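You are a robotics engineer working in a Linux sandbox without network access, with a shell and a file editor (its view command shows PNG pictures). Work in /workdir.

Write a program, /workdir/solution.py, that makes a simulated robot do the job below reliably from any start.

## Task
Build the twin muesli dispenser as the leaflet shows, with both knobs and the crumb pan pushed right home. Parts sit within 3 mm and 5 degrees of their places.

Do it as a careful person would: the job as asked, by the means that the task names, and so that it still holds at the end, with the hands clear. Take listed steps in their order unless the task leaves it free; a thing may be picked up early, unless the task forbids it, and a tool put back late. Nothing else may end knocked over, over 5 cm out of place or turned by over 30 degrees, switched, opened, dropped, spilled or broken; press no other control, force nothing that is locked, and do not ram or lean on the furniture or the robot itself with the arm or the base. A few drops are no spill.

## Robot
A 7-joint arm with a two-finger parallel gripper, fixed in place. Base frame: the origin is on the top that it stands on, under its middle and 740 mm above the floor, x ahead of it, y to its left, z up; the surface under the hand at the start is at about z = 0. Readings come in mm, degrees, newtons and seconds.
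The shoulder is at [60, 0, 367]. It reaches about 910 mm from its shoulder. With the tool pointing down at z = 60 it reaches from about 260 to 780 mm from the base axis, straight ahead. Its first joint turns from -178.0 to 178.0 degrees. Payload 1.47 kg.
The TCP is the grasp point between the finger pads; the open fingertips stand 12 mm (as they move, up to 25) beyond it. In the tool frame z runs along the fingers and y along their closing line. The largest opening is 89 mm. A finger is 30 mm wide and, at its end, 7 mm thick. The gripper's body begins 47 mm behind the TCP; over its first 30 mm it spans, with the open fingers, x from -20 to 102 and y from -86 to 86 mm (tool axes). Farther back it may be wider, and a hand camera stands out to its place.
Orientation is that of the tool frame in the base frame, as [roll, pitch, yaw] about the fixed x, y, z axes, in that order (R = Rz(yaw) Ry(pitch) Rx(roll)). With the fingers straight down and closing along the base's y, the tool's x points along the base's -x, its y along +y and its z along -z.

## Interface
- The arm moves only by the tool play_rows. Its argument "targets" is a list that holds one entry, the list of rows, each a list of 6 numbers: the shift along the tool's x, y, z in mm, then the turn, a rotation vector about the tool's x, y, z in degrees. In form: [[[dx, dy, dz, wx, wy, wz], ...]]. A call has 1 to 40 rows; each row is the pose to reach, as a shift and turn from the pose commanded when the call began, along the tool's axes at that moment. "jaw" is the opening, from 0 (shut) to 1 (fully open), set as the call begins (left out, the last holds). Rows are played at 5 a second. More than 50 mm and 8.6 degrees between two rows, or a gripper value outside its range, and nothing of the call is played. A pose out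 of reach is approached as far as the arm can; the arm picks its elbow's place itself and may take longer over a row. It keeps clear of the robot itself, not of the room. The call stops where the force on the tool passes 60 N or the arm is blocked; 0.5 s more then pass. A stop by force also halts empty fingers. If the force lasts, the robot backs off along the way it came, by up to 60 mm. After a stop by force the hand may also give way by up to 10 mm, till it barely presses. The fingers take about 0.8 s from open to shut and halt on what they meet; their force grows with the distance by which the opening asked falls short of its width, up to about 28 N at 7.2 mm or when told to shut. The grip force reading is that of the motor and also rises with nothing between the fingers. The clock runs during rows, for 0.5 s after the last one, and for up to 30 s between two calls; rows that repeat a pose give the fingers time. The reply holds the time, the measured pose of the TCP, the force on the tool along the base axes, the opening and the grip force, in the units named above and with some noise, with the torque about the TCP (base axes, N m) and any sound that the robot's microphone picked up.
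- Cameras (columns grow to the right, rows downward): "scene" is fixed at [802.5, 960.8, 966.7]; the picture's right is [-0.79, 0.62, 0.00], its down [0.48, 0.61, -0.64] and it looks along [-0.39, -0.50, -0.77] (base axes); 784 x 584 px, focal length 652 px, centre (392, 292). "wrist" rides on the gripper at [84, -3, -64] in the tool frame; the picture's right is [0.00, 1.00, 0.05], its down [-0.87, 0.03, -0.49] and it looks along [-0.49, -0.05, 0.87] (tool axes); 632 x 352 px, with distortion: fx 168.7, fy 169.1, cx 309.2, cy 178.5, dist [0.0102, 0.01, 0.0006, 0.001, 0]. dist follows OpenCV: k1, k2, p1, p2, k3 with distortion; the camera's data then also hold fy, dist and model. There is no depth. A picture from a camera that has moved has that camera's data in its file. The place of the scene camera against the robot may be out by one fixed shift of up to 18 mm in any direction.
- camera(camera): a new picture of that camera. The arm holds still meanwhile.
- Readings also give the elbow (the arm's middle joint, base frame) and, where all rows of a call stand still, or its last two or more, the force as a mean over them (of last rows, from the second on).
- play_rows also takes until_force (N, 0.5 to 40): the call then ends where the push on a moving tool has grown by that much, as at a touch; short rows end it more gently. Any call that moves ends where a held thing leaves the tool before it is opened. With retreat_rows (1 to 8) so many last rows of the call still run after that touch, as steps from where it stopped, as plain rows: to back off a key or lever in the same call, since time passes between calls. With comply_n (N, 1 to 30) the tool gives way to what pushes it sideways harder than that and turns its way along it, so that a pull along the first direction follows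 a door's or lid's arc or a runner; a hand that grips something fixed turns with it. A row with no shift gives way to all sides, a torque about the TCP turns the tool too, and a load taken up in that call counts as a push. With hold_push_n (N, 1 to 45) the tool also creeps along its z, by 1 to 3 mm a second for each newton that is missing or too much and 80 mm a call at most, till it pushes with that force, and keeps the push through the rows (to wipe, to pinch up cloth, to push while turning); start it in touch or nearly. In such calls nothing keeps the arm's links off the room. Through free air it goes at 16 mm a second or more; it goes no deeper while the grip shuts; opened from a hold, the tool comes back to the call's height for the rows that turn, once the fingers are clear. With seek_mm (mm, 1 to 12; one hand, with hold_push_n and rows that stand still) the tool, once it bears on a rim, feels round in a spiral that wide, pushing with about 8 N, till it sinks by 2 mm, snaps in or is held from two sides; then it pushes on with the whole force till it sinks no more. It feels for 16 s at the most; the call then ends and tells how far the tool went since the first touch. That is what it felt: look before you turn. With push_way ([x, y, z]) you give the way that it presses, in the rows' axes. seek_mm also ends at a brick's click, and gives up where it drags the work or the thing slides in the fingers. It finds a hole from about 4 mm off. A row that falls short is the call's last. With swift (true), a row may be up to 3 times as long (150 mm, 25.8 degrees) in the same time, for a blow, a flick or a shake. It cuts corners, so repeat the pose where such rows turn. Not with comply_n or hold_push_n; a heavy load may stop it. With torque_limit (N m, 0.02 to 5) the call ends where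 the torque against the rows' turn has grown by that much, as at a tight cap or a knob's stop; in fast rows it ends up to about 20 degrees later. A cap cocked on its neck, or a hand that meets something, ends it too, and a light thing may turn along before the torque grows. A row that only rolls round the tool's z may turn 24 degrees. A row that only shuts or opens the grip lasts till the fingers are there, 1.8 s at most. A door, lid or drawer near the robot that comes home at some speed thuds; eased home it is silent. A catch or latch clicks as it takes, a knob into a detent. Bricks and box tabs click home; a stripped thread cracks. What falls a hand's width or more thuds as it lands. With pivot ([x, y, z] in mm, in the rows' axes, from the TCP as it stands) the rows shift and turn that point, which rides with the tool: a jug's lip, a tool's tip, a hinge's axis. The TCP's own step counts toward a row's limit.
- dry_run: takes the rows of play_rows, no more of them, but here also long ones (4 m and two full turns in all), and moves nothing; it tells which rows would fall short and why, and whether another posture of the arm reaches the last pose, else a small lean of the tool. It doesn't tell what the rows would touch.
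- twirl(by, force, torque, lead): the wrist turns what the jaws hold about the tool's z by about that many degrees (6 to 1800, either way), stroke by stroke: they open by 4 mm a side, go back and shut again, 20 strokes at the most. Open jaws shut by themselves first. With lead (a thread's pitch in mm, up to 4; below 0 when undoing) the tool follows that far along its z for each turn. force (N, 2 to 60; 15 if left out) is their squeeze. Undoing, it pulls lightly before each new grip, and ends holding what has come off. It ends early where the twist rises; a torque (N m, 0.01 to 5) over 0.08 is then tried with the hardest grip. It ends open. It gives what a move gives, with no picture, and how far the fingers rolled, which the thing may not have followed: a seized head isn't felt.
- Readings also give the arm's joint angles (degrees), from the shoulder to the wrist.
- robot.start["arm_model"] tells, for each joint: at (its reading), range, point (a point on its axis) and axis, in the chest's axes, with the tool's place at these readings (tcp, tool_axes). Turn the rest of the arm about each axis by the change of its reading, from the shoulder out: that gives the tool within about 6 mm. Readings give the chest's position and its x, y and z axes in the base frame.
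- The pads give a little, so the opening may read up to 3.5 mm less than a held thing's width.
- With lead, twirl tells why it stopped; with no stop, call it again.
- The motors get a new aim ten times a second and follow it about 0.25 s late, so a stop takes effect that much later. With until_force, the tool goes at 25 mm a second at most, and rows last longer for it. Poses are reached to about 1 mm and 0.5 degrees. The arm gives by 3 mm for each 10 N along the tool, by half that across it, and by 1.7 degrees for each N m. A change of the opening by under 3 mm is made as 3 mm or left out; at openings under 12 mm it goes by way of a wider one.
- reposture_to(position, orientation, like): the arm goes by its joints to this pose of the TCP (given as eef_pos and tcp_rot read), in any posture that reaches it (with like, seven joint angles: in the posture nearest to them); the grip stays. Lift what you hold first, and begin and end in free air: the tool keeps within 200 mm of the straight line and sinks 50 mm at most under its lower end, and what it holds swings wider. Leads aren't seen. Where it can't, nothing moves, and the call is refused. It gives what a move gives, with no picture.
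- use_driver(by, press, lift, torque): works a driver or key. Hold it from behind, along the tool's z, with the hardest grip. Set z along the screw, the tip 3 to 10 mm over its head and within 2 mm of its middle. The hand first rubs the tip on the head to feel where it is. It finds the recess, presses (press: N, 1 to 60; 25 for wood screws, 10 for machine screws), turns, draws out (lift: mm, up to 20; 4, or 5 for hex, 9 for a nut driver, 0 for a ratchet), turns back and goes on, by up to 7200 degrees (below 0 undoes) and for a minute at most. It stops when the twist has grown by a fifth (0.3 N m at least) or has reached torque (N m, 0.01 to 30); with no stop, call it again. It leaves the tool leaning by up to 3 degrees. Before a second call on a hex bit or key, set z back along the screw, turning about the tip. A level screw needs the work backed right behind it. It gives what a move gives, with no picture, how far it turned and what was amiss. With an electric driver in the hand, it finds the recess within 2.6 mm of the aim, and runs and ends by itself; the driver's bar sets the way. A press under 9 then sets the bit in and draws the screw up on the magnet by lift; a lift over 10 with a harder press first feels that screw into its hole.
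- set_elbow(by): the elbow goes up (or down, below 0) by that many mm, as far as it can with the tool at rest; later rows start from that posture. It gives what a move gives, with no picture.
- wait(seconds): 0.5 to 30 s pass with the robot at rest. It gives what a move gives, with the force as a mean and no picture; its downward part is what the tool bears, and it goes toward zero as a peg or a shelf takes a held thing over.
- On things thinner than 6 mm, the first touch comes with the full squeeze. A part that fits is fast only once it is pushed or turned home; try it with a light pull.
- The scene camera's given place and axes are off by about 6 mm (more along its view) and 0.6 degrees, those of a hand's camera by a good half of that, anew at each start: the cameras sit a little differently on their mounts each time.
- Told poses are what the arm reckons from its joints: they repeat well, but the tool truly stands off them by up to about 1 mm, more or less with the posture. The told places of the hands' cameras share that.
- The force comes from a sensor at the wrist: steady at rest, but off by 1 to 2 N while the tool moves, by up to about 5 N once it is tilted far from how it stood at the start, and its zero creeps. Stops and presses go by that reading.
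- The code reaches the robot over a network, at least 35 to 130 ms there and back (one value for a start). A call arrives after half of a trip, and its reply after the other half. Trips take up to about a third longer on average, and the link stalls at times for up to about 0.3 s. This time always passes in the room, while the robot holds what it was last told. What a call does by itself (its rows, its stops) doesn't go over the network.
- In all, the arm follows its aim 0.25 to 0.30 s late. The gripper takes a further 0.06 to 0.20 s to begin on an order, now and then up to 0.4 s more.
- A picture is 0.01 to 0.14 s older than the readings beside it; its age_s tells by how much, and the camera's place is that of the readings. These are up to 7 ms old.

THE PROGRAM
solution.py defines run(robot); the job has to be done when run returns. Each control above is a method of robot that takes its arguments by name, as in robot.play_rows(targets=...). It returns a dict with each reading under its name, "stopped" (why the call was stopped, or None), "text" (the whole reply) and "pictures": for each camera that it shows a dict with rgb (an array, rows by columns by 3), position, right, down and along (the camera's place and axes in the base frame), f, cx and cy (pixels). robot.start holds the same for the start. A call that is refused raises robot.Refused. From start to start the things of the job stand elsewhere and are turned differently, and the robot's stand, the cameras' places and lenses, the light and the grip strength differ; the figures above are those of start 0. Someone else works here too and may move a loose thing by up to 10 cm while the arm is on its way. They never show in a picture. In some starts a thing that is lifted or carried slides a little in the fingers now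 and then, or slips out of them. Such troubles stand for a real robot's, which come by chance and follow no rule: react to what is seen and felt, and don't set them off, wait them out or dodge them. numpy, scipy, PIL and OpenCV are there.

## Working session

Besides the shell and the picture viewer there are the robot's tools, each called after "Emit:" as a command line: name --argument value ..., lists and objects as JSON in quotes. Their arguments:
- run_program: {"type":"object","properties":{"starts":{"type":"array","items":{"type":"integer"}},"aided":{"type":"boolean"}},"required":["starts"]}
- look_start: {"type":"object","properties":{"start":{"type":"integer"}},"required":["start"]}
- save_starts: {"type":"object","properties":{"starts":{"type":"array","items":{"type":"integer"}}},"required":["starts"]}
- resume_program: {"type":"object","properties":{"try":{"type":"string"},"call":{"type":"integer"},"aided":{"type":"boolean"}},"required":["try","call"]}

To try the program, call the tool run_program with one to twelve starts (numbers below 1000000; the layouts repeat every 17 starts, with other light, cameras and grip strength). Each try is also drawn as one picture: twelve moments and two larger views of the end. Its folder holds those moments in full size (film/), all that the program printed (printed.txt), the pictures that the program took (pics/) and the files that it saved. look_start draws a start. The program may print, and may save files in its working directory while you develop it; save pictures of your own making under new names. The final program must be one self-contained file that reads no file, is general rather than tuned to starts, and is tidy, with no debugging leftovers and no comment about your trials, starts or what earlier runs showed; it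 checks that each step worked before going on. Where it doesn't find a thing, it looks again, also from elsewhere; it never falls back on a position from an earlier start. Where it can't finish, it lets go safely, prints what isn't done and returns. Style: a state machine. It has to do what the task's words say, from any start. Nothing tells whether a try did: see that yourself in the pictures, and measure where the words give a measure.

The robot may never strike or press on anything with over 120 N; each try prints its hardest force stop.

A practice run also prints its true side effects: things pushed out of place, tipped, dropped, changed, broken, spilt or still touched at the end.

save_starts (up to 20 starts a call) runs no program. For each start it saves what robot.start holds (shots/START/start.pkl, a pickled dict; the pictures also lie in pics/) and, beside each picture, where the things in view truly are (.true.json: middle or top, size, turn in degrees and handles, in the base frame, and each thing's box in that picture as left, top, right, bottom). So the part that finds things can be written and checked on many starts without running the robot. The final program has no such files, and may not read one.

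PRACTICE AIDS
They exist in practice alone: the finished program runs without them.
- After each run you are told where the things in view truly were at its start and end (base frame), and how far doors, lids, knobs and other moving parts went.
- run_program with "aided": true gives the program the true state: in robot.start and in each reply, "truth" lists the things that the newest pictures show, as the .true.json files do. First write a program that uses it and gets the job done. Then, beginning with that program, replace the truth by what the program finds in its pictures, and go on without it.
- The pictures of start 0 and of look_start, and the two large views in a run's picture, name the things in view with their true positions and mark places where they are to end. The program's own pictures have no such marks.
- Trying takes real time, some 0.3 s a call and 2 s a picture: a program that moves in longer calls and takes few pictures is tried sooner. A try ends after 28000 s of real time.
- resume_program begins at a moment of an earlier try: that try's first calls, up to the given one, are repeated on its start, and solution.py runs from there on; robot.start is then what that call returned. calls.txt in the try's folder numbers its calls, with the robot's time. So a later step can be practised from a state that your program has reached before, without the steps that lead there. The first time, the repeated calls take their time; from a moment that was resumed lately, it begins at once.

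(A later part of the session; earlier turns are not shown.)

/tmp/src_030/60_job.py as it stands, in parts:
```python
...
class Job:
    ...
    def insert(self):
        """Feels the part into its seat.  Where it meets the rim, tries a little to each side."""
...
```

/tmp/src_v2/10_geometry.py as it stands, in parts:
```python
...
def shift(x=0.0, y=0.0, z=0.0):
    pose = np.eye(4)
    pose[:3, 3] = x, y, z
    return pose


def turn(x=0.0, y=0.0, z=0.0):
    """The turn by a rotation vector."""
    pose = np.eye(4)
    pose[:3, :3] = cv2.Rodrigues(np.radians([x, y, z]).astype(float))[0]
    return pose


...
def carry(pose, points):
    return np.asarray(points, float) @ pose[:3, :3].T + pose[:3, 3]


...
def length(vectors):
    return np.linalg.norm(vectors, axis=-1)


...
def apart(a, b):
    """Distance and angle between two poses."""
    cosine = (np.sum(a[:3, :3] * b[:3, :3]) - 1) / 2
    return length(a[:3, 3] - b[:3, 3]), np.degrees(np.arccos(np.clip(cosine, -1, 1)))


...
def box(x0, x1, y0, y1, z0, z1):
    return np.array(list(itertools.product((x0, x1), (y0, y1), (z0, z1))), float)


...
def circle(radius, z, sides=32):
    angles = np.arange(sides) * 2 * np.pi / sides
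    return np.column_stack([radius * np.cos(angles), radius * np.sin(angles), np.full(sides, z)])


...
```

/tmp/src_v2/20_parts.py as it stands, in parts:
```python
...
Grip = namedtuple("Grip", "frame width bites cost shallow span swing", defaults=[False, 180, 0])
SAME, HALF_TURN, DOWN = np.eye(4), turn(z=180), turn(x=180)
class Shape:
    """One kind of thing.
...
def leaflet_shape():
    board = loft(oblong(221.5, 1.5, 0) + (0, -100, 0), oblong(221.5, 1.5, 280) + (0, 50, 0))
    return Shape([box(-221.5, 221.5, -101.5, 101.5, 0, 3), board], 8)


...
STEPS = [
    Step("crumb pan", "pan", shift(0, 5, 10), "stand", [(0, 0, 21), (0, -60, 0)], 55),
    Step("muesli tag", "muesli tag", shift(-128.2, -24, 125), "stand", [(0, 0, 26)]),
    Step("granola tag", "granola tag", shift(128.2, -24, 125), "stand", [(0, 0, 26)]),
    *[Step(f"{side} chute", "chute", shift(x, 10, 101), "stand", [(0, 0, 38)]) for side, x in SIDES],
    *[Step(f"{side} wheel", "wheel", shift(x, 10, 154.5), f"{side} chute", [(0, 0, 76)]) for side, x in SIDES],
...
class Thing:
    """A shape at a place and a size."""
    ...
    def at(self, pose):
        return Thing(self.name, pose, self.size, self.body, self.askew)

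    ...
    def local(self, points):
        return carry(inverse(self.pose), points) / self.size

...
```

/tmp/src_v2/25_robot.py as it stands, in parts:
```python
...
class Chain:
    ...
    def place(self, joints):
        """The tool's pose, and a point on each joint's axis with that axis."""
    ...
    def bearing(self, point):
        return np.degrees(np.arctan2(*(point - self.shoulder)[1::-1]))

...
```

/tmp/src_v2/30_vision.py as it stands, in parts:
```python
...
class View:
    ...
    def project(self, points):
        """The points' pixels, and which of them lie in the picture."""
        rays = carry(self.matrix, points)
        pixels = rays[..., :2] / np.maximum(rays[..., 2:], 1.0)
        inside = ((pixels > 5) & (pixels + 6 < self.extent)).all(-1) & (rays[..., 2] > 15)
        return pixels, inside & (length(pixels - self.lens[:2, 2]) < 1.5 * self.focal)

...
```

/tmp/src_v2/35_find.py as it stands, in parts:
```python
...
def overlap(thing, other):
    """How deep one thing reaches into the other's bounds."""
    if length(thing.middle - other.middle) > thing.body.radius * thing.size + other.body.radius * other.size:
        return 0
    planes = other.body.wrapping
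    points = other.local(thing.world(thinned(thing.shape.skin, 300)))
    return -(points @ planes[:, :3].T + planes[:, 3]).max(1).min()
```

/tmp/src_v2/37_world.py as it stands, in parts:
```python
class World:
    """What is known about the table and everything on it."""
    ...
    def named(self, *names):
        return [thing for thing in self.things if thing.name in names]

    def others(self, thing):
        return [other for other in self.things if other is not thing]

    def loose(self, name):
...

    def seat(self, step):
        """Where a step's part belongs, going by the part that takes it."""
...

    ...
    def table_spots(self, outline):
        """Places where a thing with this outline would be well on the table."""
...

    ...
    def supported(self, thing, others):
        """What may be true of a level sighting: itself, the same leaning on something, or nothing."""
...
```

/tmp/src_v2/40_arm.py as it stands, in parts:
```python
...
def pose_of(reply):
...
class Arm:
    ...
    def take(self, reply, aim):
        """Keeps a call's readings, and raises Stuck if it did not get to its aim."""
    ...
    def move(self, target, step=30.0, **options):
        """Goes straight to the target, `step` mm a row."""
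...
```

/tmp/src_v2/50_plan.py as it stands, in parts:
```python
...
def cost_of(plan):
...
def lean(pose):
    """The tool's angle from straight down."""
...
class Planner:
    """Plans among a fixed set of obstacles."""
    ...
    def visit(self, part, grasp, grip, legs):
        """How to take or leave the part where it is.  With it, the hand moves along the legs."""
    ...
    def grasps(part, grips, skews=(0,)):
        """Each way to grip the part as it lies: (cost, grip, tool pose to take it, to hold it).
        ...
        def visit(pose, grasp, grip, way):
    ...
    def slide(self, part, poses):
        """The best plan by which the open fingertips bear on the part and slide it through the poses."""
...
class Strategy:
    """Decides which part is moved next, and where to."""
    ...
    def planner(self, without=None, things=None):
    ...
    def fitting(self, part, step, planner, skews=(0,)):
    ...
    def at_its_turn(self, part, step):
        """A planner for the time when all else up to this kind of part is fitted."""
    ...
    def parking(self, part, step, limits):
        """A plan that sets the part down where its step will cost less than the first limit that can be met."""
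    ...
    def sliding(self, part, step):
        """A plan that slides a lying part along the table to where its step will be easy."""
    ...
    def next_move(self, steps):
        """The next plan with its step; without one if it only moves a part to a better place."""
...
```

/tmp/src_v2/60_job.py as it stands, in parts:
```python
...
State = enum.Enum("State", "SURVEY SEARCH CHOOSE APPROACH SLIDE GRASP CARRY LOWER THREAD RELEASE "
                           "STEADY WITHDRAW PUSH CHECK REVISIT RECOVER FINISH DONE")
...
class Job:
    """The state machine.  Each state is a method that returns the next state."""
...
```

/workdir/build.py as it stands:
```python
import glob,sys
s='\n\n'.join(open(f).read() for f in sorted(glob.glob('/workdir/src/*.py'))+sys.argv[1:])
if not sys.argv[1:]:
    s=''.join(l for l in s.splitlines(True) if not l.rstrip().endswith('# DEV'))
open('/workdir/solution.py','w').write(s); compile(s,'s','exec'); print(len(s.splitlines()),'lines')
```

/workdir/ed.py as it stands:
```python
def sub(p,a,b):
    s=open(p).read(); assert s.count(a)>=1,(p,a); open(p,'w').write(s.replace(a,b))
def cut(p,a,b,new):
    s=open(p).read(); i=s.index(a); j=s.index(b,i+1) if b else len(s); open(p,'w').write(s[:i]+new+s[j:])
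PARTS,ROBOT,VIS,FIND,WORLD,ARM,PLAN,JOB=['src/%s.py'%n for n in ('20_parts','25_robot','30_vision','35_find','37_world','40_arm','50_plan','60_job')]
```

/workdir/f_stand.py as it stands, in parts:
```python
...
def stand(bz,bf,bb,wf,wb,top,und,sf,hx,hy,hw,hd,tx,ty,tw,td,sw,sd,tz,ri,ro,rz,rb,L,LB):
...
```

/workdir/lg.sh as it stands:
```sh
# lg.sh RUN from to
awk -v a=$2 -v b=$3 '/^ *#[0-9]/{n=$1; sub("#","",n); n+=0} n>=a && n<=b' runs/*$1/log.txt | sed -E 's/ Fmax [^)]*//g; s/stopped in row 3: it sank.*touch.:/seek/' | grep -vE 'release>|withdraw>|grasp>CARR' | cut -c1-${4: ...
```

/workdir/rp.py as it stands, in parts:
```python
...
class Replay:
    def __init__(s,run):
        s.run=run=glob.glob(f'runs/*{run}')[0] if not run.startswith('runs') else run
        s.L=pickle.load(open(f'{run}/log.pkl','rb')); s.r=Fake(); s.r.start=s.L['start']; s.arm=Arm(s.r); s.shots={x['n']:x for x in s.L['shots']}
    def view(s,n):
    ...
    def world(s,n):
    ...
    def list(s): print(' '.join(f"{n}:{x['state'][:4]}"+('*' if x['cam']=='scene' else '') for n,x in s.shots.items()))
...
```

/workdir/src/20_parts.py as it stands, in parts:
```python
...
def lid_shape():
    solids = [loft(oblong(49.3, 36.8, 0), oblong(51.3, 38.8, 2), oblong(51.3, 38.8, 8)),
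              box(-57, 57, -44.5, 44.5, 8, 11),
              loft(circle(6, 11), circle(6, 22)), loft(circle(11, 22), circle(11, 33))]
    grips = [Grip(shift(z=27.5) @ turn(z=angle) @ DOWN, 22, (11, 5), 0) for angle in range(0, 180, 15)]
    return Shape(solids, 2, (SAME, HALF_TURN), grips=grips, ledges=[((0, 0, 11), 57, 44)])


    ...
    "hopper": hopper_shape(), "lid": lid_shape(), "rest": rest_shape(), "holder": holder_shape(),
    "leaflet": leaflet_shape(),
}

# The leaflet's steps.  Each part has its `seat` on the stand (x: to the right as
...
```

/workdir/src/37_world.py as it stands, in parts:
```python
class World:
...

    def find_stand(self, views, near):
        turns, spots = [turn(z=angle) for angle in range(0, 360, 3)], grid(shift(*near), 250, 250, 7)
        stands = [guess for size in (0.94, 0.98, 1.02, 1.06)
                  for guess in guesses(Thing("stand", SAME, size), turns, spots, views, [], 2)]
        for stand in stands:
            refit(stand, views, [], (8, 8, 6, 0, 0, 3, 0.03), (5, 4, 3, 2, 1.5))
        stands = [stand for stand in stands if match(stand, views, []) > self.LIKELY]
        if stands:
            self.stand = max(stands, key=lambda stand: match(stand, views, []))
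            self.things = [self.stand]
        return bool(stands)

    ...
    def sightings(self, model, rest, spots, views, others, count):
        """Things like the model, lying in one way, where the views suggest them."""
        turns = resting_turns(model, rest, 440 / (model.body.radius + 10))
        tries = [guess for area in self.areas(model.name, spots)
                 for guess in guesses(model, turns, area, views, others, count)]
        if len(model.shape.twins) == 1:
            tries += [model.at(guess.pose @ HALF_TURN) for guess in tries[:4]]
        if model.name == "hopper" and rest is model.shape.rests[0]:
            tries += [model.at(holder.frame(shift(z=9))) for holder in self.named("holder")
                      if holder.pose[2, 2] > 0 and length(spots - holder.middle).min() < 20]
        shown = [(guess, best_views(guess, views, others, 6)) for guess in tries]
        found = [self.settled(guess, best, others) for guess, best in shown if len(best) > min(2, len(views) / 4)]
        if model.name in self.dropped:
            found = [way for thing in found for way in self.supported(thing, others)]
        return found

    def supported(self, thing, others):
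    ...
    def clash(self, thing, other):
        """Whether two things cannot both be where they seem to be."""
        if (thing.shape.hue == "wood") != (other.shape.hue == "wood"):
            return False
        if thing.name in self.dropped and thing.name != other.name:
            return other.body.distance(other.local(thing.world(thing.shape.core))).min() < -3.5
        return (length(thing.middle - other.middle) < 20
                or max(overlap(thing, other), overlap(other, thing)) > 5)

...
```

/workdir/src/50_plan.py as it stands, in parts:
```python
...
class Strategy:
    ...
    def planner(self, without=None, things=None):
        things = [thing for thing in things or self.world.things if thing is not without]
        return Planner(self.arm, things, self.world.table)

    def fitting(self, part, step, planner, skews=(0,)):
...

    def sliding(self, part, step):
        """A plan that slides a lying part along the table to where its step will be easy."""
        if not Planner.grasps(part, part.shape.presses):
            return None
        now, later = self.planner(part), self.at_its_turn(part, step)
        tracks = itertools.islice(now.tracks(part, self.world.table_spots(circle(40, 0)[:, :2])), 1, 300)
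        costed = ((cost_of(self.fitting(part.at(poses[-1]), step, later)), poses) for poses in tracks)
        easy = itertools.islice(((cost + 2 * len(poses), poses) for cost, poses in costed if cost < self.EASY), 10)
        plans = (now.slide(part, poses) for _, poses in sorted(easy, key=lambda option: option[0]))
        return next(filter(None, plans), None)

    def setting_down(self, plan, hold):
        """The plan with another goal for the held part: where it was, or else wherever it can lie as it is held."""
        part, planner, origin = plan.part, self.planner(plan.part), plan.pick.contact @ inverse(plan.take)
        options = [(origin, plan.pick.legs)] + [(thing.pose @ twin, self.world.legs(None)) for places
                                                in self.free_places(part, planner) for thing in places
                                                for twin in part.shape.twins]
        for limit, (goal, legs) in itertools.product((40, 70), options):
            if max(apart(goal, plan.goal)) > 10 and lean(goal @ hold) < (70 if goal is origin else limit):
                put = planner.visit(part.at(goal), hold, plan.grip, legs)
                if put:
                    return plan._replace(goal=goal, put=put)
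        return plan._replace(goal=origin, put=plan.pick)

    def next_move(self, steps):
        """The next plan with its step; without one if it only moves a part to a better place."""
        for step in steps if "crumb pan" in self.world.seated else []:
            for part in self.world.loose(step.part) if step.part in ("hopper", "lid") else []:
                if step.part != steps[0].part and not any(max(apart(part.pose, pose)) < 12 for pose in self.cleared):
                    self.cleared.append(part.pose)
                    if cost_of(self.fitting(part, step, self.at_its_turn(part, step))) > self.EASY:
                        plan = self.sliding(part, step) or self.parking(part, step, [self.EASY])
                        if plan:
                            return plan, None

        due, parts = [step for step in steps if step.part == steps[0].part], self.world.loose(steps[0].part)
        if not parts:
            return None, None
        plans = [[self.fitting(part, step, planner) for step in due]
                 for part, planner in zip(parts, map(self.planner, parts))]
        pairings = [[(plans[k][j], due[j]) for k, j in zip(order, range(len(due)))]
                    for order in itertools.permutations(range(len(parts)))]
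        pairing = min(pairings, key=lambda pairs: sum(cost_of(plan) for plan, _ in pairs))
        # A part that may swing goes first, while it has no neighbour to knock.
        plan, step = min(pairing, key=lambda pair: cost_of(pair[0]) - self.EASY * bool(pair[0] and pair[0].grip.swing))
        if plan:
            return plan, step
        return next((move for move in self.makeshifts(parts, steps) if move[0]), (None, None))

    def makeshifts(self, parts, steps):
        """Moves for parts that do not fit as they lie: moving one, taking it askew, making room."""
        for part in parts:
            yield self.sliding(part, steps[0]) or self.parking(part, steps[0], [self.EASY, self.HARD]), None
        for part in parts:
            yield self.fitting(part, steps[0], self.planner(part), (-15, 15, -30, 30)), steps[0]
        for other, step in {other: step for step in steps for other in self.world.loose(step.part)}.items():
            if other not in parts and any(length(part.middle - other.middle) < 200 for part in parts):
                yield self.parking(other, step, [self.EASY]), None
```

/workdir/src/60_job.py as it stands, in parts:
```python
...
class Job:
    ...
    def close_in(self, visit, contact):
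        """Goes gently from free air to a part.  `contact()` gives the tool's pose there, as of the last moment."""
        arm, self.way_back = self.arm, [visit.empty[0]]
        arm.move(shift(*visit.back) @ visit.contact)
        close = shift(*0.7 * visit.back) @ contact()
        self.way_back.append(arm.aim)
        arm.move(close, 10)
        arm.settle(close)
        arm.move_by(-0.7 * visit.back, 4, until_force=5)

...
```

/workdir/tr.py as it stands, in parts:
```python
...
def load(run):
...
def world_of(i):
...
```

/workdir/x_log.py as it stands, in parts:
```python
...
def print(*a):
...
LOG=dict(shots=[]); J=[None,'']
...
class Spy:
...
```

```bash
cd /workdir; python3 - <<'EOF'
import json,glob,os
from collections import defaultdict
D=defaultdict(list)
for d in sorted(glob.glob('shots/*'),key=lambda d:int(d[6:])):
    n=int(d[6:]); seen=[]
    for f in glob.glob(d+'/pics/*.true.json'):
        T=json.load(open(f)); T=T if isinstance(T,list) else T.get('things')
        for t in T:
            if t['name']=='hopper' and t['centre'] not in seen:
                seen.append(t['centre']); D[n%17].append((n,tuple(map(int,t['centre'])),int(t['yaw']),int(t['tilt'])))
for l in sorted(D):
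    G=defaultdict(list)
    for n,c,y,t in D[l]: G[c,y,t].append(n)
    if len(G)>2 or any(k[2]>3 for k in G): print(l,*[f"{k[0]}y{k[1]}t{k[2]}:{v if len(v)<4 else len(v)}" for k,v in sorted(G.items())])
EOF
python3 - <<'EOF'
import cv2,numpy as np
ims=[]
for n in (518,535,552,569,586,603,620,637,654,671):
    im=cv2.imread(f'/workdir/shots/{n}/pics/000_scene.png')[190:400,500:740]; cv2.putText(im,str(n),(3,14),0,.5,(0,255,255)); ims.append(im)
cv2.imwrite('/workdir/v/a.png',np.vstack([np.hstack(ims[:5]),np.hstack(ims[5:])]))
EOF
```

```text
0 (279, -138, 76)y178t0:[0, 17] (363, 784, 76)y178t0:[0] (364, 784, 76)y178t0:[17]
2 (-45, 631, 70)y139t0:[19] (-45, 632, 70)y138t0:[2] (270, 2, 79)y-58t0:[19] (270, 3, 79)y-58t0:[2]
3 (86, 658, 65)y-44t0:[3] (87, 658, 65)y-44t0:[20] (321, -186, 74)y132t0:[3, 20]
4 (184, 693, 64)y178t0:[514, 531, 582] (185, 693, 64)y178t0:4 (385, 27, 34)y-106t90:[514] (385, 27, 34)y-99t90:[548] (390, 19, 36)y-95t83:[582] (395, 21, 34)y-91t90:[21] (400, 18, 34)y-101t90:[4] (400, 18, 36)y-98t83:[565] (407, 39, 39)y-84t87:[531]
8 (144, -306, 65)y-44t0:9 (144, -305, 65)y-44t0:[8, 518, 654] (606, 479, 34)y-131t90:[586] (619, 486, 34)y-138t90:[552] (623, 491, 34)y-135t90:[671] (624, 492, 34)y-130t90:[535] (624, 500, 34)y-127t90:[654] (626, 491, 34)y-132t90:[637] (630, 515, 34)y-126t90:[25] (631, 490, 34)y-136t90:[603] (636, 497, 34)y-134t90:[8] (636, 500, 34)y-131t90:[569] (640, 499, 34)y-132t90:[518] (641, 511, 34)y-132t90:[620]
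11 (148, 525, 69)y38t0:[11, 28] (279, -206, 77)y-66t0:[28] (279, -205, 77)y-66t0:[11]
13 (-6, -421, 50)y160t90:[574] (5, -403, 50)y165t90:[13] (17, -408, 50)y-78t90:[557] (25, -414, 50)y141t90:[540] (49, -406, 50)y-139t90:[523] (649, 405, 71)y109t0:5
```

View /workdir/v/a.png

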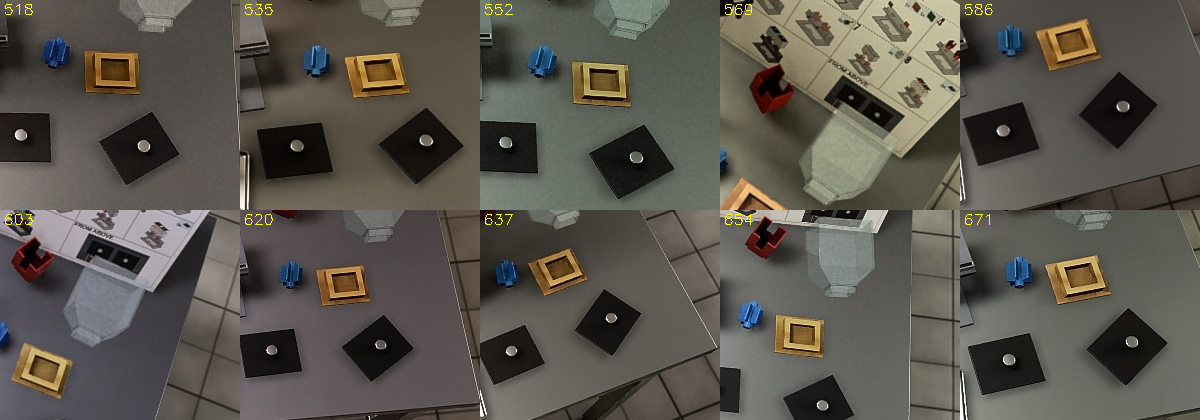

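```bash
cd /workdir; export OMP_NUM_THREADS=1 OPENBLAS_NUM_THREADS=1; cat > t.py <<'EOF'
from rp import *
ims={}
for d in sorted(glob.glob('runs/0[3-5]*'))[::-1]:
    l=int(d.split('start')[1])%17
    if l in ims or not os.path.exists(d+'/log.pkl'): continue
    R=Replay(d); ns=[n for n,x in R.shots.items() if x['state']=='survey' and x['cam']=='wrist']
    if len(ns)<8: continue
    n1=next((n for n,x in R.shots.items() if x['state']!='survey'),None)
    if not n1: continue
    w,_=R.world(n1); v=R.view(ns[-1]); im=v.rgb[:,:,::-1].copy()
    for x in (-600,-700,-800):
        p=v.project(carry(w.stand.pose,np.array([(x,y,0.) for y in range(-300,351,50)])))[0]
        cv2.polylines(im,[p.round().astype(np.int32)],False,(0,0,255),1)
    ims[l]=im[:,230:]; cv2.putText(ims[l],str(l),(3,18),0,.7,(0,255,255),2)
L=[ims[k] for k in sorted(ims)]; L+=[np.zeros_like(L[0])]*(18-len(L))
cv2.imwrite('v/a.png',cv2.resize(np.vstack([np.hstack(L[i:i+6]) for i in (0,6,12)]),None,fx=.7,fy=.7,interpolation=cv2.INTER_AREA))
EOF
python3 t.py
```

```text
(no output)
```

View /workdir/v/a.png

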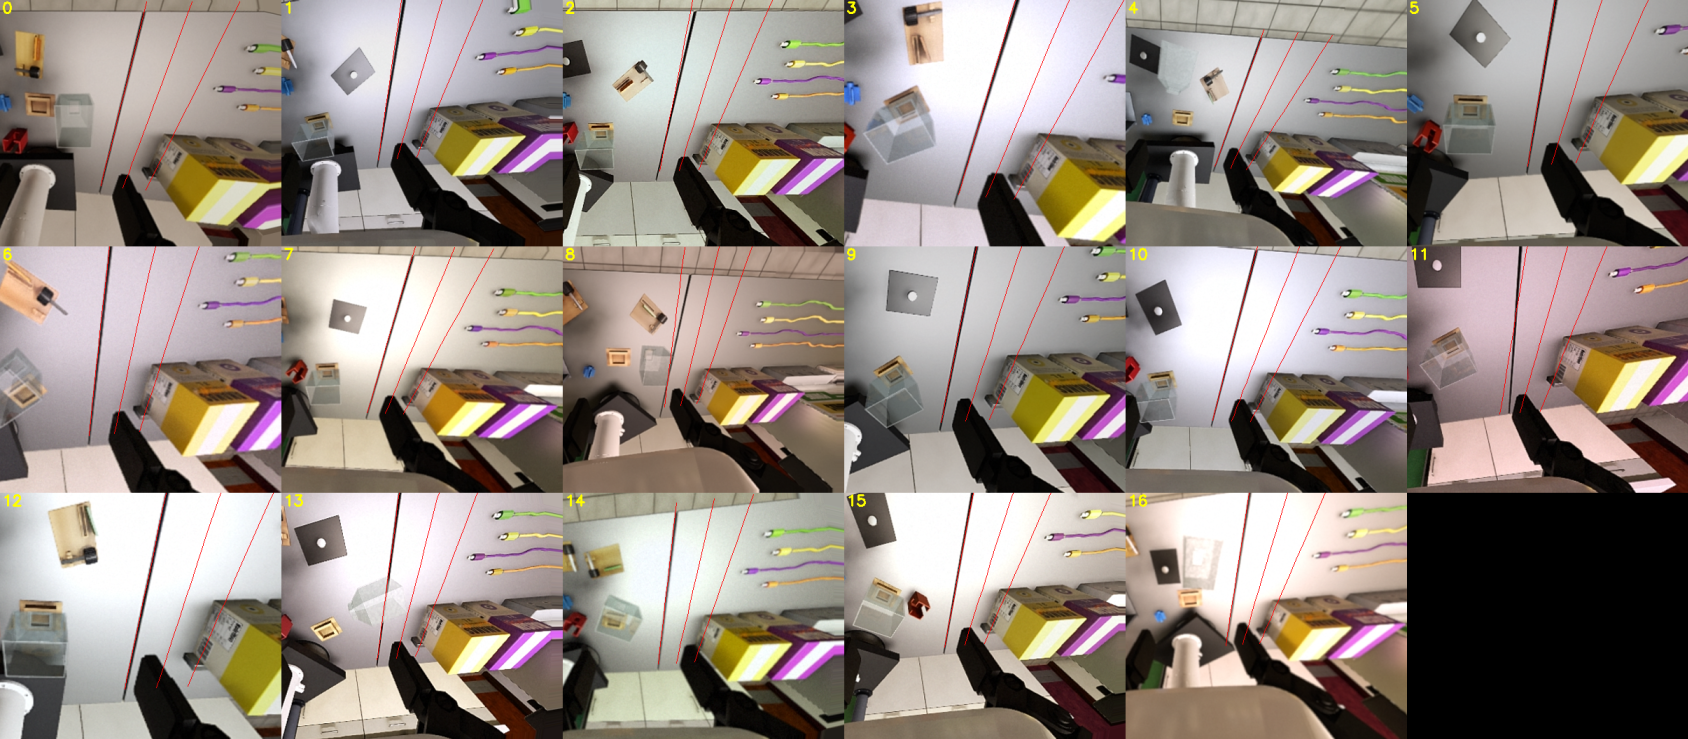

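```bash
cd /workdir; export OMP_NUM_THREADS=1 OPENBLAS_NUM_THREADS=1; cat > /tmp/e.py <<'EOF'
import sys; sys.path.insert(0,'/workdir')
from ed import *
sub(PARTS,'''    "leaflet": leaflet_shape(),
''','''    "leaflet": leaflet_shape(),
    "cartons": Shape([box(-950, -730, 35, 260, 0, 235)], 8),  # on the next table, as seen from the stand
''')
sub(PLAN,'''        return Planner(self.arm, things, self.world.table)
''','''        things += [Thing("cartons", stand.pose) for stand in self.world.named("stand")]
        return Planner(self.arm, things, self.world.table)
''')
sub(JOB,"        arm.move(shift(*visit.back) @ visit.contact)\n","        arm.move(shift(*visit.back) @ visit.contact, 5, until_force=8)\n")
# lid presses
sub(PARTS,'''    return Shape(solids, 2, (SAME, HALF_TURN), grips=grips, ledges=[((0, 0, 11), 57, 44)])''',
'''    presses = [Grip(shift(x, y, 11) @ turn(z=angle) @ DOWN, 14, (-4, -9), 0, True, 60)
               for x, y in ((44, -31), (46, 0), (44, 31), (0, 33)) for angle in range(0, 180, 15)]
    return Shape(solids, 2, (SAME, HALF_TURN), grips=grips, ledges=[((0, 0, 11), 57, 44)], presses=presses)''')
cut(PLAN,'    def sliding(self, part, step):','    def setting_down','''    def sliding(self, part, step, judge):
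        """A plan that slides a lying part along the table to where the planner `judge` finds its step easy."""
        if not Planner.grasps(part, part.shape.presses):
            return None
        now = self.planner(part)
        tracks = itertools.islice(now.tracks(part, self.world.table_spots(circle(40, 0)[:, :2])), 1, 300)
        costed = ((cost_of(self.fitting(part.at(poses[-1]), step, judge)), poses) for poses in tracks)
        easy = itertools.islice(((cost + 2 * len(poses), poses) for cost, poses in costed if cost < self.EASY), 10)
        plans = (now.slide(part, poses) for _, poses in sorted(easy, key=lambda option: option[0]))
        return next(filter(None, plans), None)

    def shifting(self, part, step, limits):
        """A plan that brings the part to a better place.  Only a hopper is rather slid than carried."""
        if part.name == "hopper":
            return self.sliding(part, step, self.at_its_turn(part, step)) or self.parking(part, step, limits)
        return self.parking(part, step, limits) or self.sliding(part, step, self.planner(part))

''')
sub(PLAN,"plan = self.sliding(part, step) or self.parking(part, step, [self.EASY])","plan = self.shifting(part, step, [self.EASY])")
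sub(PLAN,"yield self.sliding(part, steps[0]) or self.parking(part, steps[0], [self.EASY, self.HARD]), None","yield self.shifting(part, steps[0], [self.EASY, self.HARD]), None")
# things that have toppled may lean
sub(WORLD,'''        if model.name in self.dropped:
            found = [way for thing in found for way in self.supported(thing, others)]
        return found
''','''        return [way for thing in found for way in (self.supported(thing, others) if self.fallen(thing) else [thing])]
''')
sub(WORLD,"        if thing.name in self.dropped and thing.name != other.name:","        if self.fallen(thing) and thing.name != other.name:")
sub(WORLD,'''    def find_stand(self, views, near):''','''    def fallen(self, thing):
        """Whether a thing may have dropped or toppled, and so lie on or against others."""
        return thing.name in self.dropped or (thing.name == "hopper" and thing.pose[2, 2] < 0.5)

    def find_stand(self, views, near):''')
EOF
python3 /tmp/e.py; cat > t.py <<'EOF'
from rp import *
ims=[]
for d,k in (('051_start144',-1),('051_start144',-2),('051_start149',-1),('051_start108',-1),('051_start123',-1),('050_start105',-2)):
    R=Replay(d); ns=[n for n,x in R.shots.items() if x['state']=='survey' and x['cam']=='wrist']
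    w,_=R.world(next(n for n,x in R.shots.items() if x['state']!='survey')); v=R.view(ns[k]); im=v.rgb[:,:,::-1].copy()
    C=np.array(list(itertools.product((-950,-730),(35,260),(0,235))),float)
    for a,b in itertools.combinations(C,2):
        if (a!=b).sum()==1: cv2.polylines(im,[v.project(carry(w.stand.pose,np.linspace(a,b,8)))[0].round().astype(np.int32)],False,(0,0,255),1)
    ims.append(im[:,200:])
cv2.imwrite('v/a.png',np.vstack([np.hstack(ims[i:i+3]) for i in (0,3)]))
EOF
python3 t.py
```

```text
(no output)
```

View /workdir/v/a.png

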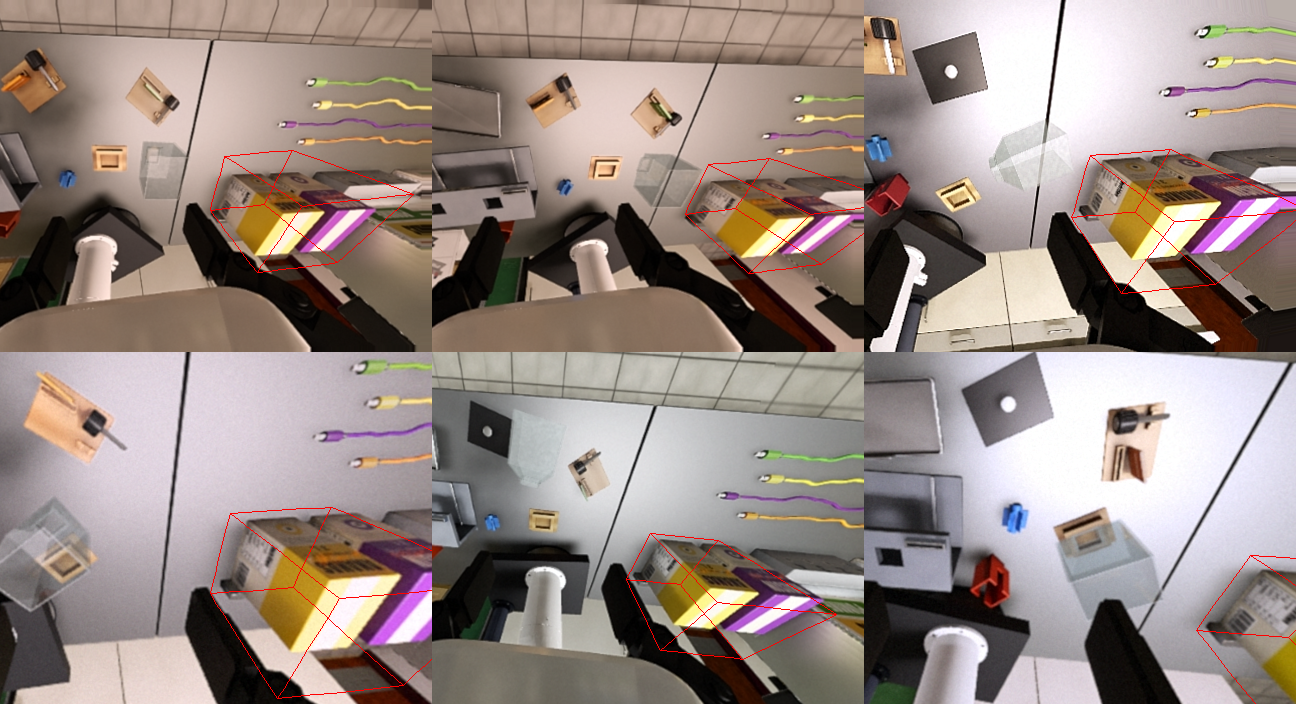

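```bash
cd /workdir; export OMP_NUM_THREADS=1 OPENBLAS_NUM_THREADS=1; cat > t_far.py <<'EOF'
from tr import *
def show(r,step): return ('' if step else 'SLIDE ' if r.track else 'PARK ')+f"{r.part.name[:4]} {r.cost:.0f}(L{lean(r.pick.contact):.0f},{lean(r.put.contact):.0f}"+(f" by {(r.goal-r.part.pose)[:2,3].round()} t{apart(r.goal,r.part.pose)[1]:.0f} j{r.pick.empty[1].round()[[1,3,4,5]]}" if r.track else '')+')'
for i in map(int,sys.argv[1:]):
  for out,side in ((60,0),(97,-15),(100,30)):
    arm,T,st=world_of(i); w=World(arm.mounts); w.stand,w.things=st,T; w.footprints=[t.world(t.body.corners) for t in T]; t0=time.time()
    lid=max(w.loose('lid'),key=lambda l:length((l.middle-arm.chain.shoulder)[:2])); b=arm.chain.bearing(lid.middle)+side
    lid.pose=shift(*turn(z=b)[:3,0]*out)@lid.pose
    if any(overlap(lid,o)>0 for o in w.others(lid)): continue
    print(i,'r',round(length((lid.middle-arm.chain.shoulder)[:2])),(st.local(lid.middle)*st.size).round()[:2],end=': ')
    p=w.loose('pan')[0]; p.pose=w.seat(STEPS[0]); w.seated[STEPS[0].label]=p
    S=Strategy(arm,w)
    for n in range(5):
        r,step=S.next_move([s for s in STEPS if s.label not in w.seated])
        if step or not r: break
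        print(show(r,step),end=' '); r.part.pose=r.goal
    print('-> r',round(length((lid.middle-arm.chain.shoulder)[:2])),'t',round(time.time()-t0),flush=True)
EOF
(timeout 560 python3 t_far.py 0 1 16 > a.txt 2>&1 & timeout 560 python3 t_far.py 4 8 9 > b.txt 2>&1; wait); cat a.txt b.txt
```

```text
0 r 856 [ 406. -220.]: PARK lid 64(L45,45) -> r 540 t 11
0 r 890 [ 423. -258.]: SLIDE lid 32(L45,45 by [-90. -30.] t15 j[ 65.  59. -49.  22.]) PARK lid 26(L30,30) -> r 527 t 71
0 r 884 [ 454. -190.]: SLIDE lid 49(L45,45 by [-30. -60.] t45 j[ 74.  54. -60.  18.]) PARK lid 26(L30,30) -> r 540 t 49
1 r 892 [ 437. -196.]: SLIDE lid 42(L45,45 by [-60. -60.] t30 j[ 67.  57. -66.  24.]) PARK lid 26(L30,30) -> r 513 t 68
1 r 926 [ 454. -235.]: -> r 926 t 90
1 r 920 [ 485. -166.]: -> r 920 t 94
16 r 863 [ 419. -138.]: SLIDE lid 15(L30,30 by [-30. -30.] t15 j[ 67.  54. -27.  33.]) PARK lid 29(L30,30) -> r 539 t 43
16 r 897 [ 441. -173.]: -> r 897 t 131
4 r 878 [ 389. -208.]: SLIDE lid 42(L45,45 by [-30. -60.] t0 j[ 78.  55. -61.  19.]) -> r 811 t 32
4 r 912 [ 408. -245.]: -> r 912 t 72
4 r 906 [ 435. -175.]: -> r 906 t 75
8 r 893 [ 450. -219.]: SLIDE hopp 8(L30,30 by [48. 71.] t60 j[45. 81.  2. 25.]) SLIDE lid 35(L45,45 by [-90. -30.] t15 j[ 68.  57. -59.  18.]) PARK lid 26(L30,30) -> r 528 t 88
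8 r 927 [ 465. -259.]: SLIDE hopp 8(L30,30 by [48. 71.] t60 j[45. 81.  2. 25.]) -> r 927 t 117
8 r 921 [ 499. -191.]: SLIDE hopp 8(L30,30 by [48. 71.] t60 j[45. 81.  2. 25.]) -> r 921 t 115
9 r 886 [ 512. -200.]: SLIDE lid 23(L45,45 by [-60. -30.] t45 j[ 66.  59. -59.  18.]) -> r 819 t 37
```

```bash
cd /workdir; awk '$1>120 && $1<175' runs/052_start136/calls.txt | awk '{printf "%s:%s:%s ", $1,$2,substr($4,1,4)}'; cat > x_t.py <<'EOF'
# ---- DEV: begin anew with the pan already seated
_choose=Job.choose
def choose(s):
    r=_choose(s)
    return State.DONE if s.step and s.step.part.endswith('tag') else r
Job.choose=choose
def run(robot):
    spy=Spy(robot); now=robot.start; spy.start=pickle.load(open('/workdir/shots/136/start.pkl','rb'))
    j=Job(spy); J[0]=j; j.arm.take({**now,'stopped':None},pose_of(now)); j.step=STEPS[0]
    _find=World.find
    World.find=lambda s,name,*a: [] if name=='pan' else _find(s,name,*a)
    try: j.run()
    finally: LOG['start']=spy.start; pickle.dump(LOG,open('log.pkl','wb'))
EOF
python3 build.py x_log.py x_t.py
```

```text
121:205.1:play 122:206.1:play 123:207.1:play 124:209.6:play 125:209.7:came 126:211.7:play 127:211.8:came 128:211.9:came 129:229.8:repo 130:232.4:repo 131:235.6:play 132:235.7:came 133:235.8:came 134:237.9:play 135:238.0:came 136:238.2:came 137:242.1:play 138:266.2:repo 139:268.4:play 140:268.5:came 141:268.7:came 142:271.8:play 143:271.9:came 144:273.2:play 145:274.2:play 146:275.2:play 147:276.3:play 148:279.1:play 149:279.2:came 150:281.5:play 151:283.3:play 152:285.7:play 153:287.8:repo 154:289.6:repo 155:289.7:came 156:289.9:came 157:293.1:play 158:293.1:came 159:293.2:came 160:294.8:play 161:295.9:play 162:296.9:play 163:297.9:play 164:298.9:play 165:299.9:play 166:300.9:play 167:302.0:play 168:303.0:play 169:304.0:play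 170:305.0:play 171:306.2:play 172:307.2:play 173:308.3:play 174:309.3:play 2617 lines
```

Emit:
save_starts --starts '[136]'

```text
shots/136: start.pkl, pics/000_scene.true.json, pics/000_wrist.true.json
```

Emit:
resume_program --try "052_start136" --call 137 --aided true

```text
start 136: the program ran to its end; ended at 519 s after 145 calls; force stops 0; side effects: none; picture: runs/055_start136/film.png
truly, at the start (base frame, mm): crumb pan middle [487.0, 317.0, 18.0], turned 94.0 degrees; muesli tag middle [508.0, 535.0, 29.0], turned -99.0 degrees; chute middle [187.0, 66.0, 48.0], turned 81.0 degrees; paddle wheel middle [311.0, 96.0, 20.0], turned 88.0 degrees; portion knob middle [404.0, -4.0, 22.0], turned -13.0 degrees; hopper middle [279.0, -138.0, 76.0], turned 178.0 degrees; hopper lid middle [491.0, 124.0, 16.0], turned -84.0 degrees; granola tag middle [454.0, -48.0, 29.0], turned 166.0 degrees; chute middle [151.0, 374.0, 48.0], turned -112.0 degrees; paddle wheel middle [370.0, 565.0, 20.0], turned 113.0 degrees; portion knob middle [471.0, 473.0, 22.0], turned 86.0 degrees; hopper middle [363.0, 784.0, 76.0], turned 178.0 degrees; hopper lid middle [526.0, 645.0, 16.0], turned 0.0 degrees; dispenser stand middle [300.0, 313.0, 70.0], turned 84.0 degrees; leaflet middle [52.0, 719.0, 133.0], turned 82.0 degrees; hopper holder middle [306.0, 656.0, 11.0], turned 60.0 degrees
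truly, at the end (base frame, mm): crumb pan middle [295.0, 315.0, 28.0], turned 84.0 degrees; muesli tag middle [508.0, 535.0, 29.0], turned -99.0 degrees; chute middle [187.0, 66.0, 48.0], turned 81.0 degrees; paddle wheel middle [311.0, 96.0, 20.0], turned 88.0 degrees; portion knob middle [404.0, -4.0, 22.0], turned -13.0 degrees; hopper middle [279.0, -138.0, 76.0], turned 178.0 degrees; hopper lid middle [491.0, 124.0, 16.0], turned -84.0 degrees; granola tag middle [454.0, -48.0, 29.0], turned 166.0 degrees; chute middle [151.0, 374.0, 48.0], turned -112.0 degrees; paddle wheel middle [370.0, 565.0, 20.0], turned 113.0 degrees; portion knob middle [471.0, 473.0, 22.0], turned 86.0 degrees; hopper middle [363.0, 784.0, 76.0], turned 178.0 degrees; hopper lid middle [500.0, 309.0, 16.0], turned 90.0 degrees; dispenser stand middle [300.0, 313.0, 70.0], turned 84.0 degrees; parts rest middle [476.0, 512.0, 11.0], turned 86.0 degrees; parts rest middle [442.0, -15.0, 11.0], turned -13.0 degrees
```

```bash
cd /workdir; sh lg.sh 055_start136 0 200; python3 - <<'EOF'
import pickle
L=pickle.load(open('/workdir/runs/055_start136/log.pkl','rb')); last=None
for x in L['shots']:
    l=sorted((t['centre'],t['yaw']) for t in x['truth'] or [] if 'lid' in t['name'] and t['centre'][1]>200)
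    if l and l!=last: print(x['n'],x['state'],l); last=l
EOF
python3 build.py x_log.py
```

```text
#38 survey>SEAR   cpu7
#70 search>CHEC hopper:1mm|46 muesli tag:1mm|40 granola tag:1mm|43 pan:1mm|0 missing [] seated[0.8,-1.1,-0.2,-0.3,-0.7,0.5|40] cpu109
#72 check>CHOO  stand[-0.3,0,0|74] seated[-0.4,-0.7,0,0.4,0.2,0.7|50]
#72 choose>APPR == park lid cost 33 w14 lean 45,45  cpu33
#85 approach>SLID  lid[0.2,0,0.2|74] lid[0.4,0,0|68] lid[0.5,-0.1,0|72]
#90 slide>WITH gap 14.9 F[1.7 2.1 7.2] creep(-2.3)
#95 check>RECO  lid[0.8,0.7,0.5|81]
#96 recover>CHOO  
#96 choose>APPR == park lid cost 27 w22 lean 30,30  cpu10
#109 approach>GRAS  lid[0,0.1,0|77] lid[0.2,-0.1,-0.2|72] lid[-0.1,0,0|68]
#121 carry>LOWE  held[-0.6,1.1,0.2|66] stand[0.2,0.2,-0.1|69] held[-0.3,0.6,0.2|68] stand[0.3,0.5,-0.2|68]
#138 lower>RELE  creep(-0.6)
#144 check>RECO  lid[-1,0.5,-0.5|83]
#145 recover>CHOO  
#145 choose>APPR == muesli tag cost 1 w4 lean 0,0 
2 survey [([548.0, 739.0, 16.0], -3.0)]
92 withdraw [([517.0, 679.0, 16.0], -2.0)]
117 carry [([500.0, 310.0, 138.0], 90.0)]
120 carry [([500.0, 310.0, 42.0], 90.0)]
141 withdraw [([500.0, 309.0, 16.0], 90.0)]
2602 lines
```

Emit:
run_program --starts '[161,531,565,582]' --aided true

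```text
start 161: the program ran to its end; ended at 2657 s after 1224 calls; force stops 0; side effects: none; picture: runs/056_start161/film.png
truly, at the start (base frame, mm): crumb pan middle [598.0, -23.0, 10.0], turned 40.0 degrees; muesli tag middle [277.0, -396.0, 20.0], turned 11.0 degrees; chute middle [295.0, 153.0, 38.0], turned -62.0 degrees; paddle wheel middle [259.0, -75.0, 12.0], turned 25.0 degrees; portion knob middle [449.0, -245.0, 14.0], turned 79.0 degrees; hopper middle [144.0, -306.0, 65.0], turned -44.0 degrees; hopper lid middle [694.0, 140.0, 8.0], turned -129.0 degrees; granola tag middle [472.0, -189.0, 20.0], turned 78.0 degrees; chute middle [507.0, 397.0, 38.0], turned -161.0 degrees; paddle wheel middle [618.0, 289.0, 12.0], turned 35.0 degrees; portion knob middle [223.0, -397.0, 14.0], turned 12.0 degrees; hopper middle [618.0, 484.0, 40.0], turned -142.0 degrees; hopper lid middle [839.0, 296.0, 8.0], turned 81.0 degrees; parts rest middle [458.0, -208.0, 3.0], turned 79.0 degrees; hopper holder middle [218.0, -205.0, 3.0], turned 47.0 degrees; dispenser stand middle [449.0, 90.0, 59.0], turned 53.0 degrees
truly, at the end (base frame, mm): crumb pan middle [445.0, 93.0, 20.0], turned 53.0 degrees; muesli tag middle [392.0, -25.0, 137.0], turned 53.0 degrees; chute middle [401.0, 43.0, 138.0], turned -127.0 degrees; paddle wheel middle [401.0, 44.0, 144.0], turned -127.0 degrees; portion knob middle [413.0, 34.0, 144.0], turned 53.0 degrees; hopper middle [480.0, 149.0, 243.0], turned -127.0 degrees; hopper lid middle [402.0, 42.0, 326.0], turned 53.0 degrees; granola tag middle [543.0, 176.0, 137.0], turned 54.0 degrees; chute middle [481.0, 149.0, 138.0], turned -127.0 degrees; paddle wheel middle [479.0, 149.0, 144.0],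 turned 53.0 degrees; portion knob middle [492.0, 140.0, 144.0], turned 53.0 degrees; hopper middle [401.0, 43.0, 243.0], turned -127.0 degrees; hopper lid middle [480.0, 148.0, 326.0], turned -127.0 degrees; dispenser stand middle [449.0, 90.0, 59.0], turned 53.0 degrees
APPROACH: the hopper is gone
SLIDE: the arm fell short
CARRY: the stand or the part has shifted
SLIDE: the arm fell short
SLIDE: the arm fell short
APPROACH: the hopper is not where it was
WITHDRAW: stopped in row 1: the held thing left the tool; the commanded pose is now the measured one
APPROACH: the hopper is not where it was
The dispenser is built.
END left lid[0.1,-0.7,2.5;0,0] right lid[-1.6,-0.1,2.5;0,0] mem 943

start 531: the program ran to its end; ended at 1333 s after 904 calls; force stops 0; side effects: none; picture: runs/056_start531/film.png
truly, at the start (base frame, mm): crumb pan middle [451.0, 376.0, 10.0], turned 75.0 degrees; muesli tag middle [319.0, -105.0, 20.0], turned -154.0 degrees; chute middle [119.0, 417.0, 38.0], turned 114.0 degrees; paddle wheel middle [217.0, 175.0, 12.0], turned 90.0 degrees; portion knob middle [479.0, 587.0, 14.0], turned -116.0 degrees; hopper middle [407.0, 39.0, 39.0], turned -84.0 degrees; hopper lid middle [460.0, 125.0, 9.0], turned 68.0 degrees; granola tag middle [446.0, 541.0, 20.0], turned -121.0 degrees; chute middle [279.0, 588.0, 38.0], turned 144.0 degrees; paddle wheel middle [365.0, 577.0, 12.0], turned 77.0 degrees; portion knob middle [390.0, -111.0, 14.0], turned -144.0 degrees; hopper middle [184.0, 693.0, 64.0], turned 178.0 degrees; hopper lid middle [490.0, 696.0, 9.0], turned 12.0 degrees; hopper holder middle [215.0, 9.0, 4.0], turned 84.0 degrees; parts rest middle [355.0, -122.0, 4.0], turned -148.0 degrees
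truly, at the end (base frame, mm): crumb pan middle [269.0, 383.0, 20.0], turned 84.0 degrees; muesli tag middle [284.0, 259.0, 133.0], turned -96.0 degrees; chute middle [272.0, 447.0, 133.0], turned 84.0 degrees; paddle wheel middle [257.0, 319.0, 140.0], turned -95.0 degrees; portion knob middle [286.0, 445.0, 140.0], turned 84.0 degrees; hopper middle [259.0, 320.0, 235.0], turned 85.0 degrees; hopper lid middle [272.0, 448.0, 315.0], turned 84.0 degrees; granola tag middle [309.0, 500.0, 133.0], turned -96.0 degrees; chute middle [258.0, 319.0, 133.0], turned 85.0 degrees; paddle wheel middle [270.0, 447.0, 140.0], turned 84.0 degrees; portion knob middle [273.0, 318.0, 140.0], turned 85.0 degrees; hopper middle [272.0, 447.0, 235.0], turned 84.0 degrees; hopper lid middle [260.0, 320.0, 315.0], turned -95.0 degrees; dispenser stand middle [274.0, 382.0, 58.0], turned 84.0 degrees
GRASP: stopped in row 6: the held thing left the tool; the commanded pose is now the measured one
The dispenser is built.
END left lid[1.2,-1.9,1.7;1,0] mem 880

start 565: the program ran to its end; ended at 1373 s after 940 calls; force stops 0; side effects: none; picture: runs/056_start565/film.png
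truly, at the start (base frame, mm): crumb pan middle [451.0, 376.0, 10.0], turned 75.0 degrees; muesli tag middle [319.0, -105.0, 20.0], turned -154.0 degrees; chute middle [119.0, 417.0, 38.0], turned 114.0 degrees; paddle wheel middle [217.0, 174.0, 12.0], turned 90.0 degrees; portion knob middle [479.0, 587.0, 14.0], turned -116.0 degrees; hopper middle [400.0, 18.0, 36.0], turned -98.0 degrees; hopper lid middle [460.0, 125.0, 9.0], turned 67.0 degrees; granola tag middle [446.0, 541.0, 20.0], turned -121.0 degrees; chute middle [279.0, 588.0, 38.0], turned 144.0 degrees; paddle wheel middle [365.0, 577.0, 12.0], turned 77.0 degrees; portion knob middle [390.0, -111.0, 14.0], turned -144.0 degrees; hopper middle [185.0, 693.0, 64.0], turned 178.0 degrees; hopper lid middle [490.0, 696.0, 9.0], turned 12.0 degrees; dispenser stand middle [274.0, 382.0, 58.0], turned 84.0 degrees; parts rest middle [461.0, 555.0, 4.0], turned -116.0 degrees
truly, at the end (base frame, mm): crumb pan middle [268.0, 384.0, 20.0], turned 84.0 degrees; muesli tag middle [283.0, 260.0, 133.0], turned -96.0 degrees; chute middle [270.0, 447.0, 133.0], turned 84.0 degrees; paddle wheel middle [255.0, 318.0, 140.0], turned -96.0 degrees; portion knob middle [270.0, 317.0, 140.0], turned 84.0 degrees; hopper middle [257.0, 318.0, 235.0], turned 85.0 degrees; hopper lid middle [257.0, 319.0, 315.0], turned 85.0 degrees; granola tag middle [307.0, 500.0, 133.0], turned -95.0 degrees; chute middle [256.0, 318.0, 133.0], turned 84.0 degrees; paddle wheel middle [269.0, 447.0, 140.0], turned 84.0 degrees; portion knob middle [285.0, 445.0, 140.0], turned 84.0 degrees; hopper middle [270.0, 448.0, 235.0], turned 84.0 degrees; hopper lid middle [270.0, 447.0, 315.0], turned -96.0 degrees; dispenser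 stand middle [273.0, 382.0, 58.0], turned 84.0 degrees
CARRY: the stand or the part has shifted
CARRY: the stand or the part has shifted
GRASP: the stand or the part has shifted
The dispenser is built.
END left wheel[-1.1,2.4,0.6;0,0] mem 758

start 582: the program ran to its end; ended at 1548 s after 920 calls; force stops 0; side effects: none; picture: runs/056_start582/film.png
truly, at the start (base frame, mm): crumb pan middle [451.0, 376.0, 10.0], turned 75.0 degrees; muesli tag middle [319.0, -105.0, 20.0], turned -154.0 degrees; chute middle [119.0, 417.0, 38.0], turned 114.0 degrees; paddle wheel middle [217.0, 175.0, 12.0], turned 90.0 degrees; portion knob middle [479.0, 587.0, 14.0], turned -116.0 degrees; hopper middle [390.0, 19.0, 36.0], turned -95.0 degrees; hopper lid middle [460.0, 125.0, 9.0], turned 67.0 degrees; granola tag middle [446.0, 541.0, 20.0], turned -121.0 degrees; chute middle [279.0, 588.0, 38.0], turned 144.0 degrees; paddle wheel middle [365.0, 577.0, 12.0], turned 77.0 degrees; portion knob middle [390.0, -111.0, 14.0], turned -144.0 degrees; hopper middle [184.0, 693.0, 64.0], turned 178.0 degrees; hopper lid middle [490.0, 696.0, 9.0], turned 12.0 degrees; dispenser stand middle [274.0, 382.0, 58.0], turned 84.0 degrees
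truly, at the end (base frame, mm): crumb pan middle [263.0, 383.0, 20.0], turned 83.0 degrees; muesli tag middle [275.0, 259.0, 133.0], turned -97.0 degrees; chute middle [266.0, 447.0, 133.0], turned 83.0 degrees; paddle wheel middle [250.0, 320.0, 140.0], turned -97.0 degrees; portion knob middle [266.0, 318.0, 140.0], turned 83.0 degrees; hopper middle [251.0, 320.0, 235.0], turned 83.0 degrees; hopper lid middle [251.0, 320.0, 315.0], turned 83.0 degrees; granola tag middle [305.0, 499.0, 133.0], turned -97.0 degrees; chute middle [251.0, 320.0, 133.0], turned 83.0 degrees; paddle wheel middle [265.0, 447.0, 140.0], turned 83.0 degrees; portion knob middle [280.0, 445.0, 140.0], turned 83.0 degrees; hopper middle [266.0, 448.0, 235.0], turned 82.0 degrees; hopper lid middle [266.0, 447.0, 315.0], turned -98.0 degrees; dispenser stand middle [268.0, 382.0, 58.0], turned 83.0 degrees
CHOOSE: there is no way to take the hopper
CHOOSE: there is no way to take the hopper
The dispenser is built.
END mem 886
```

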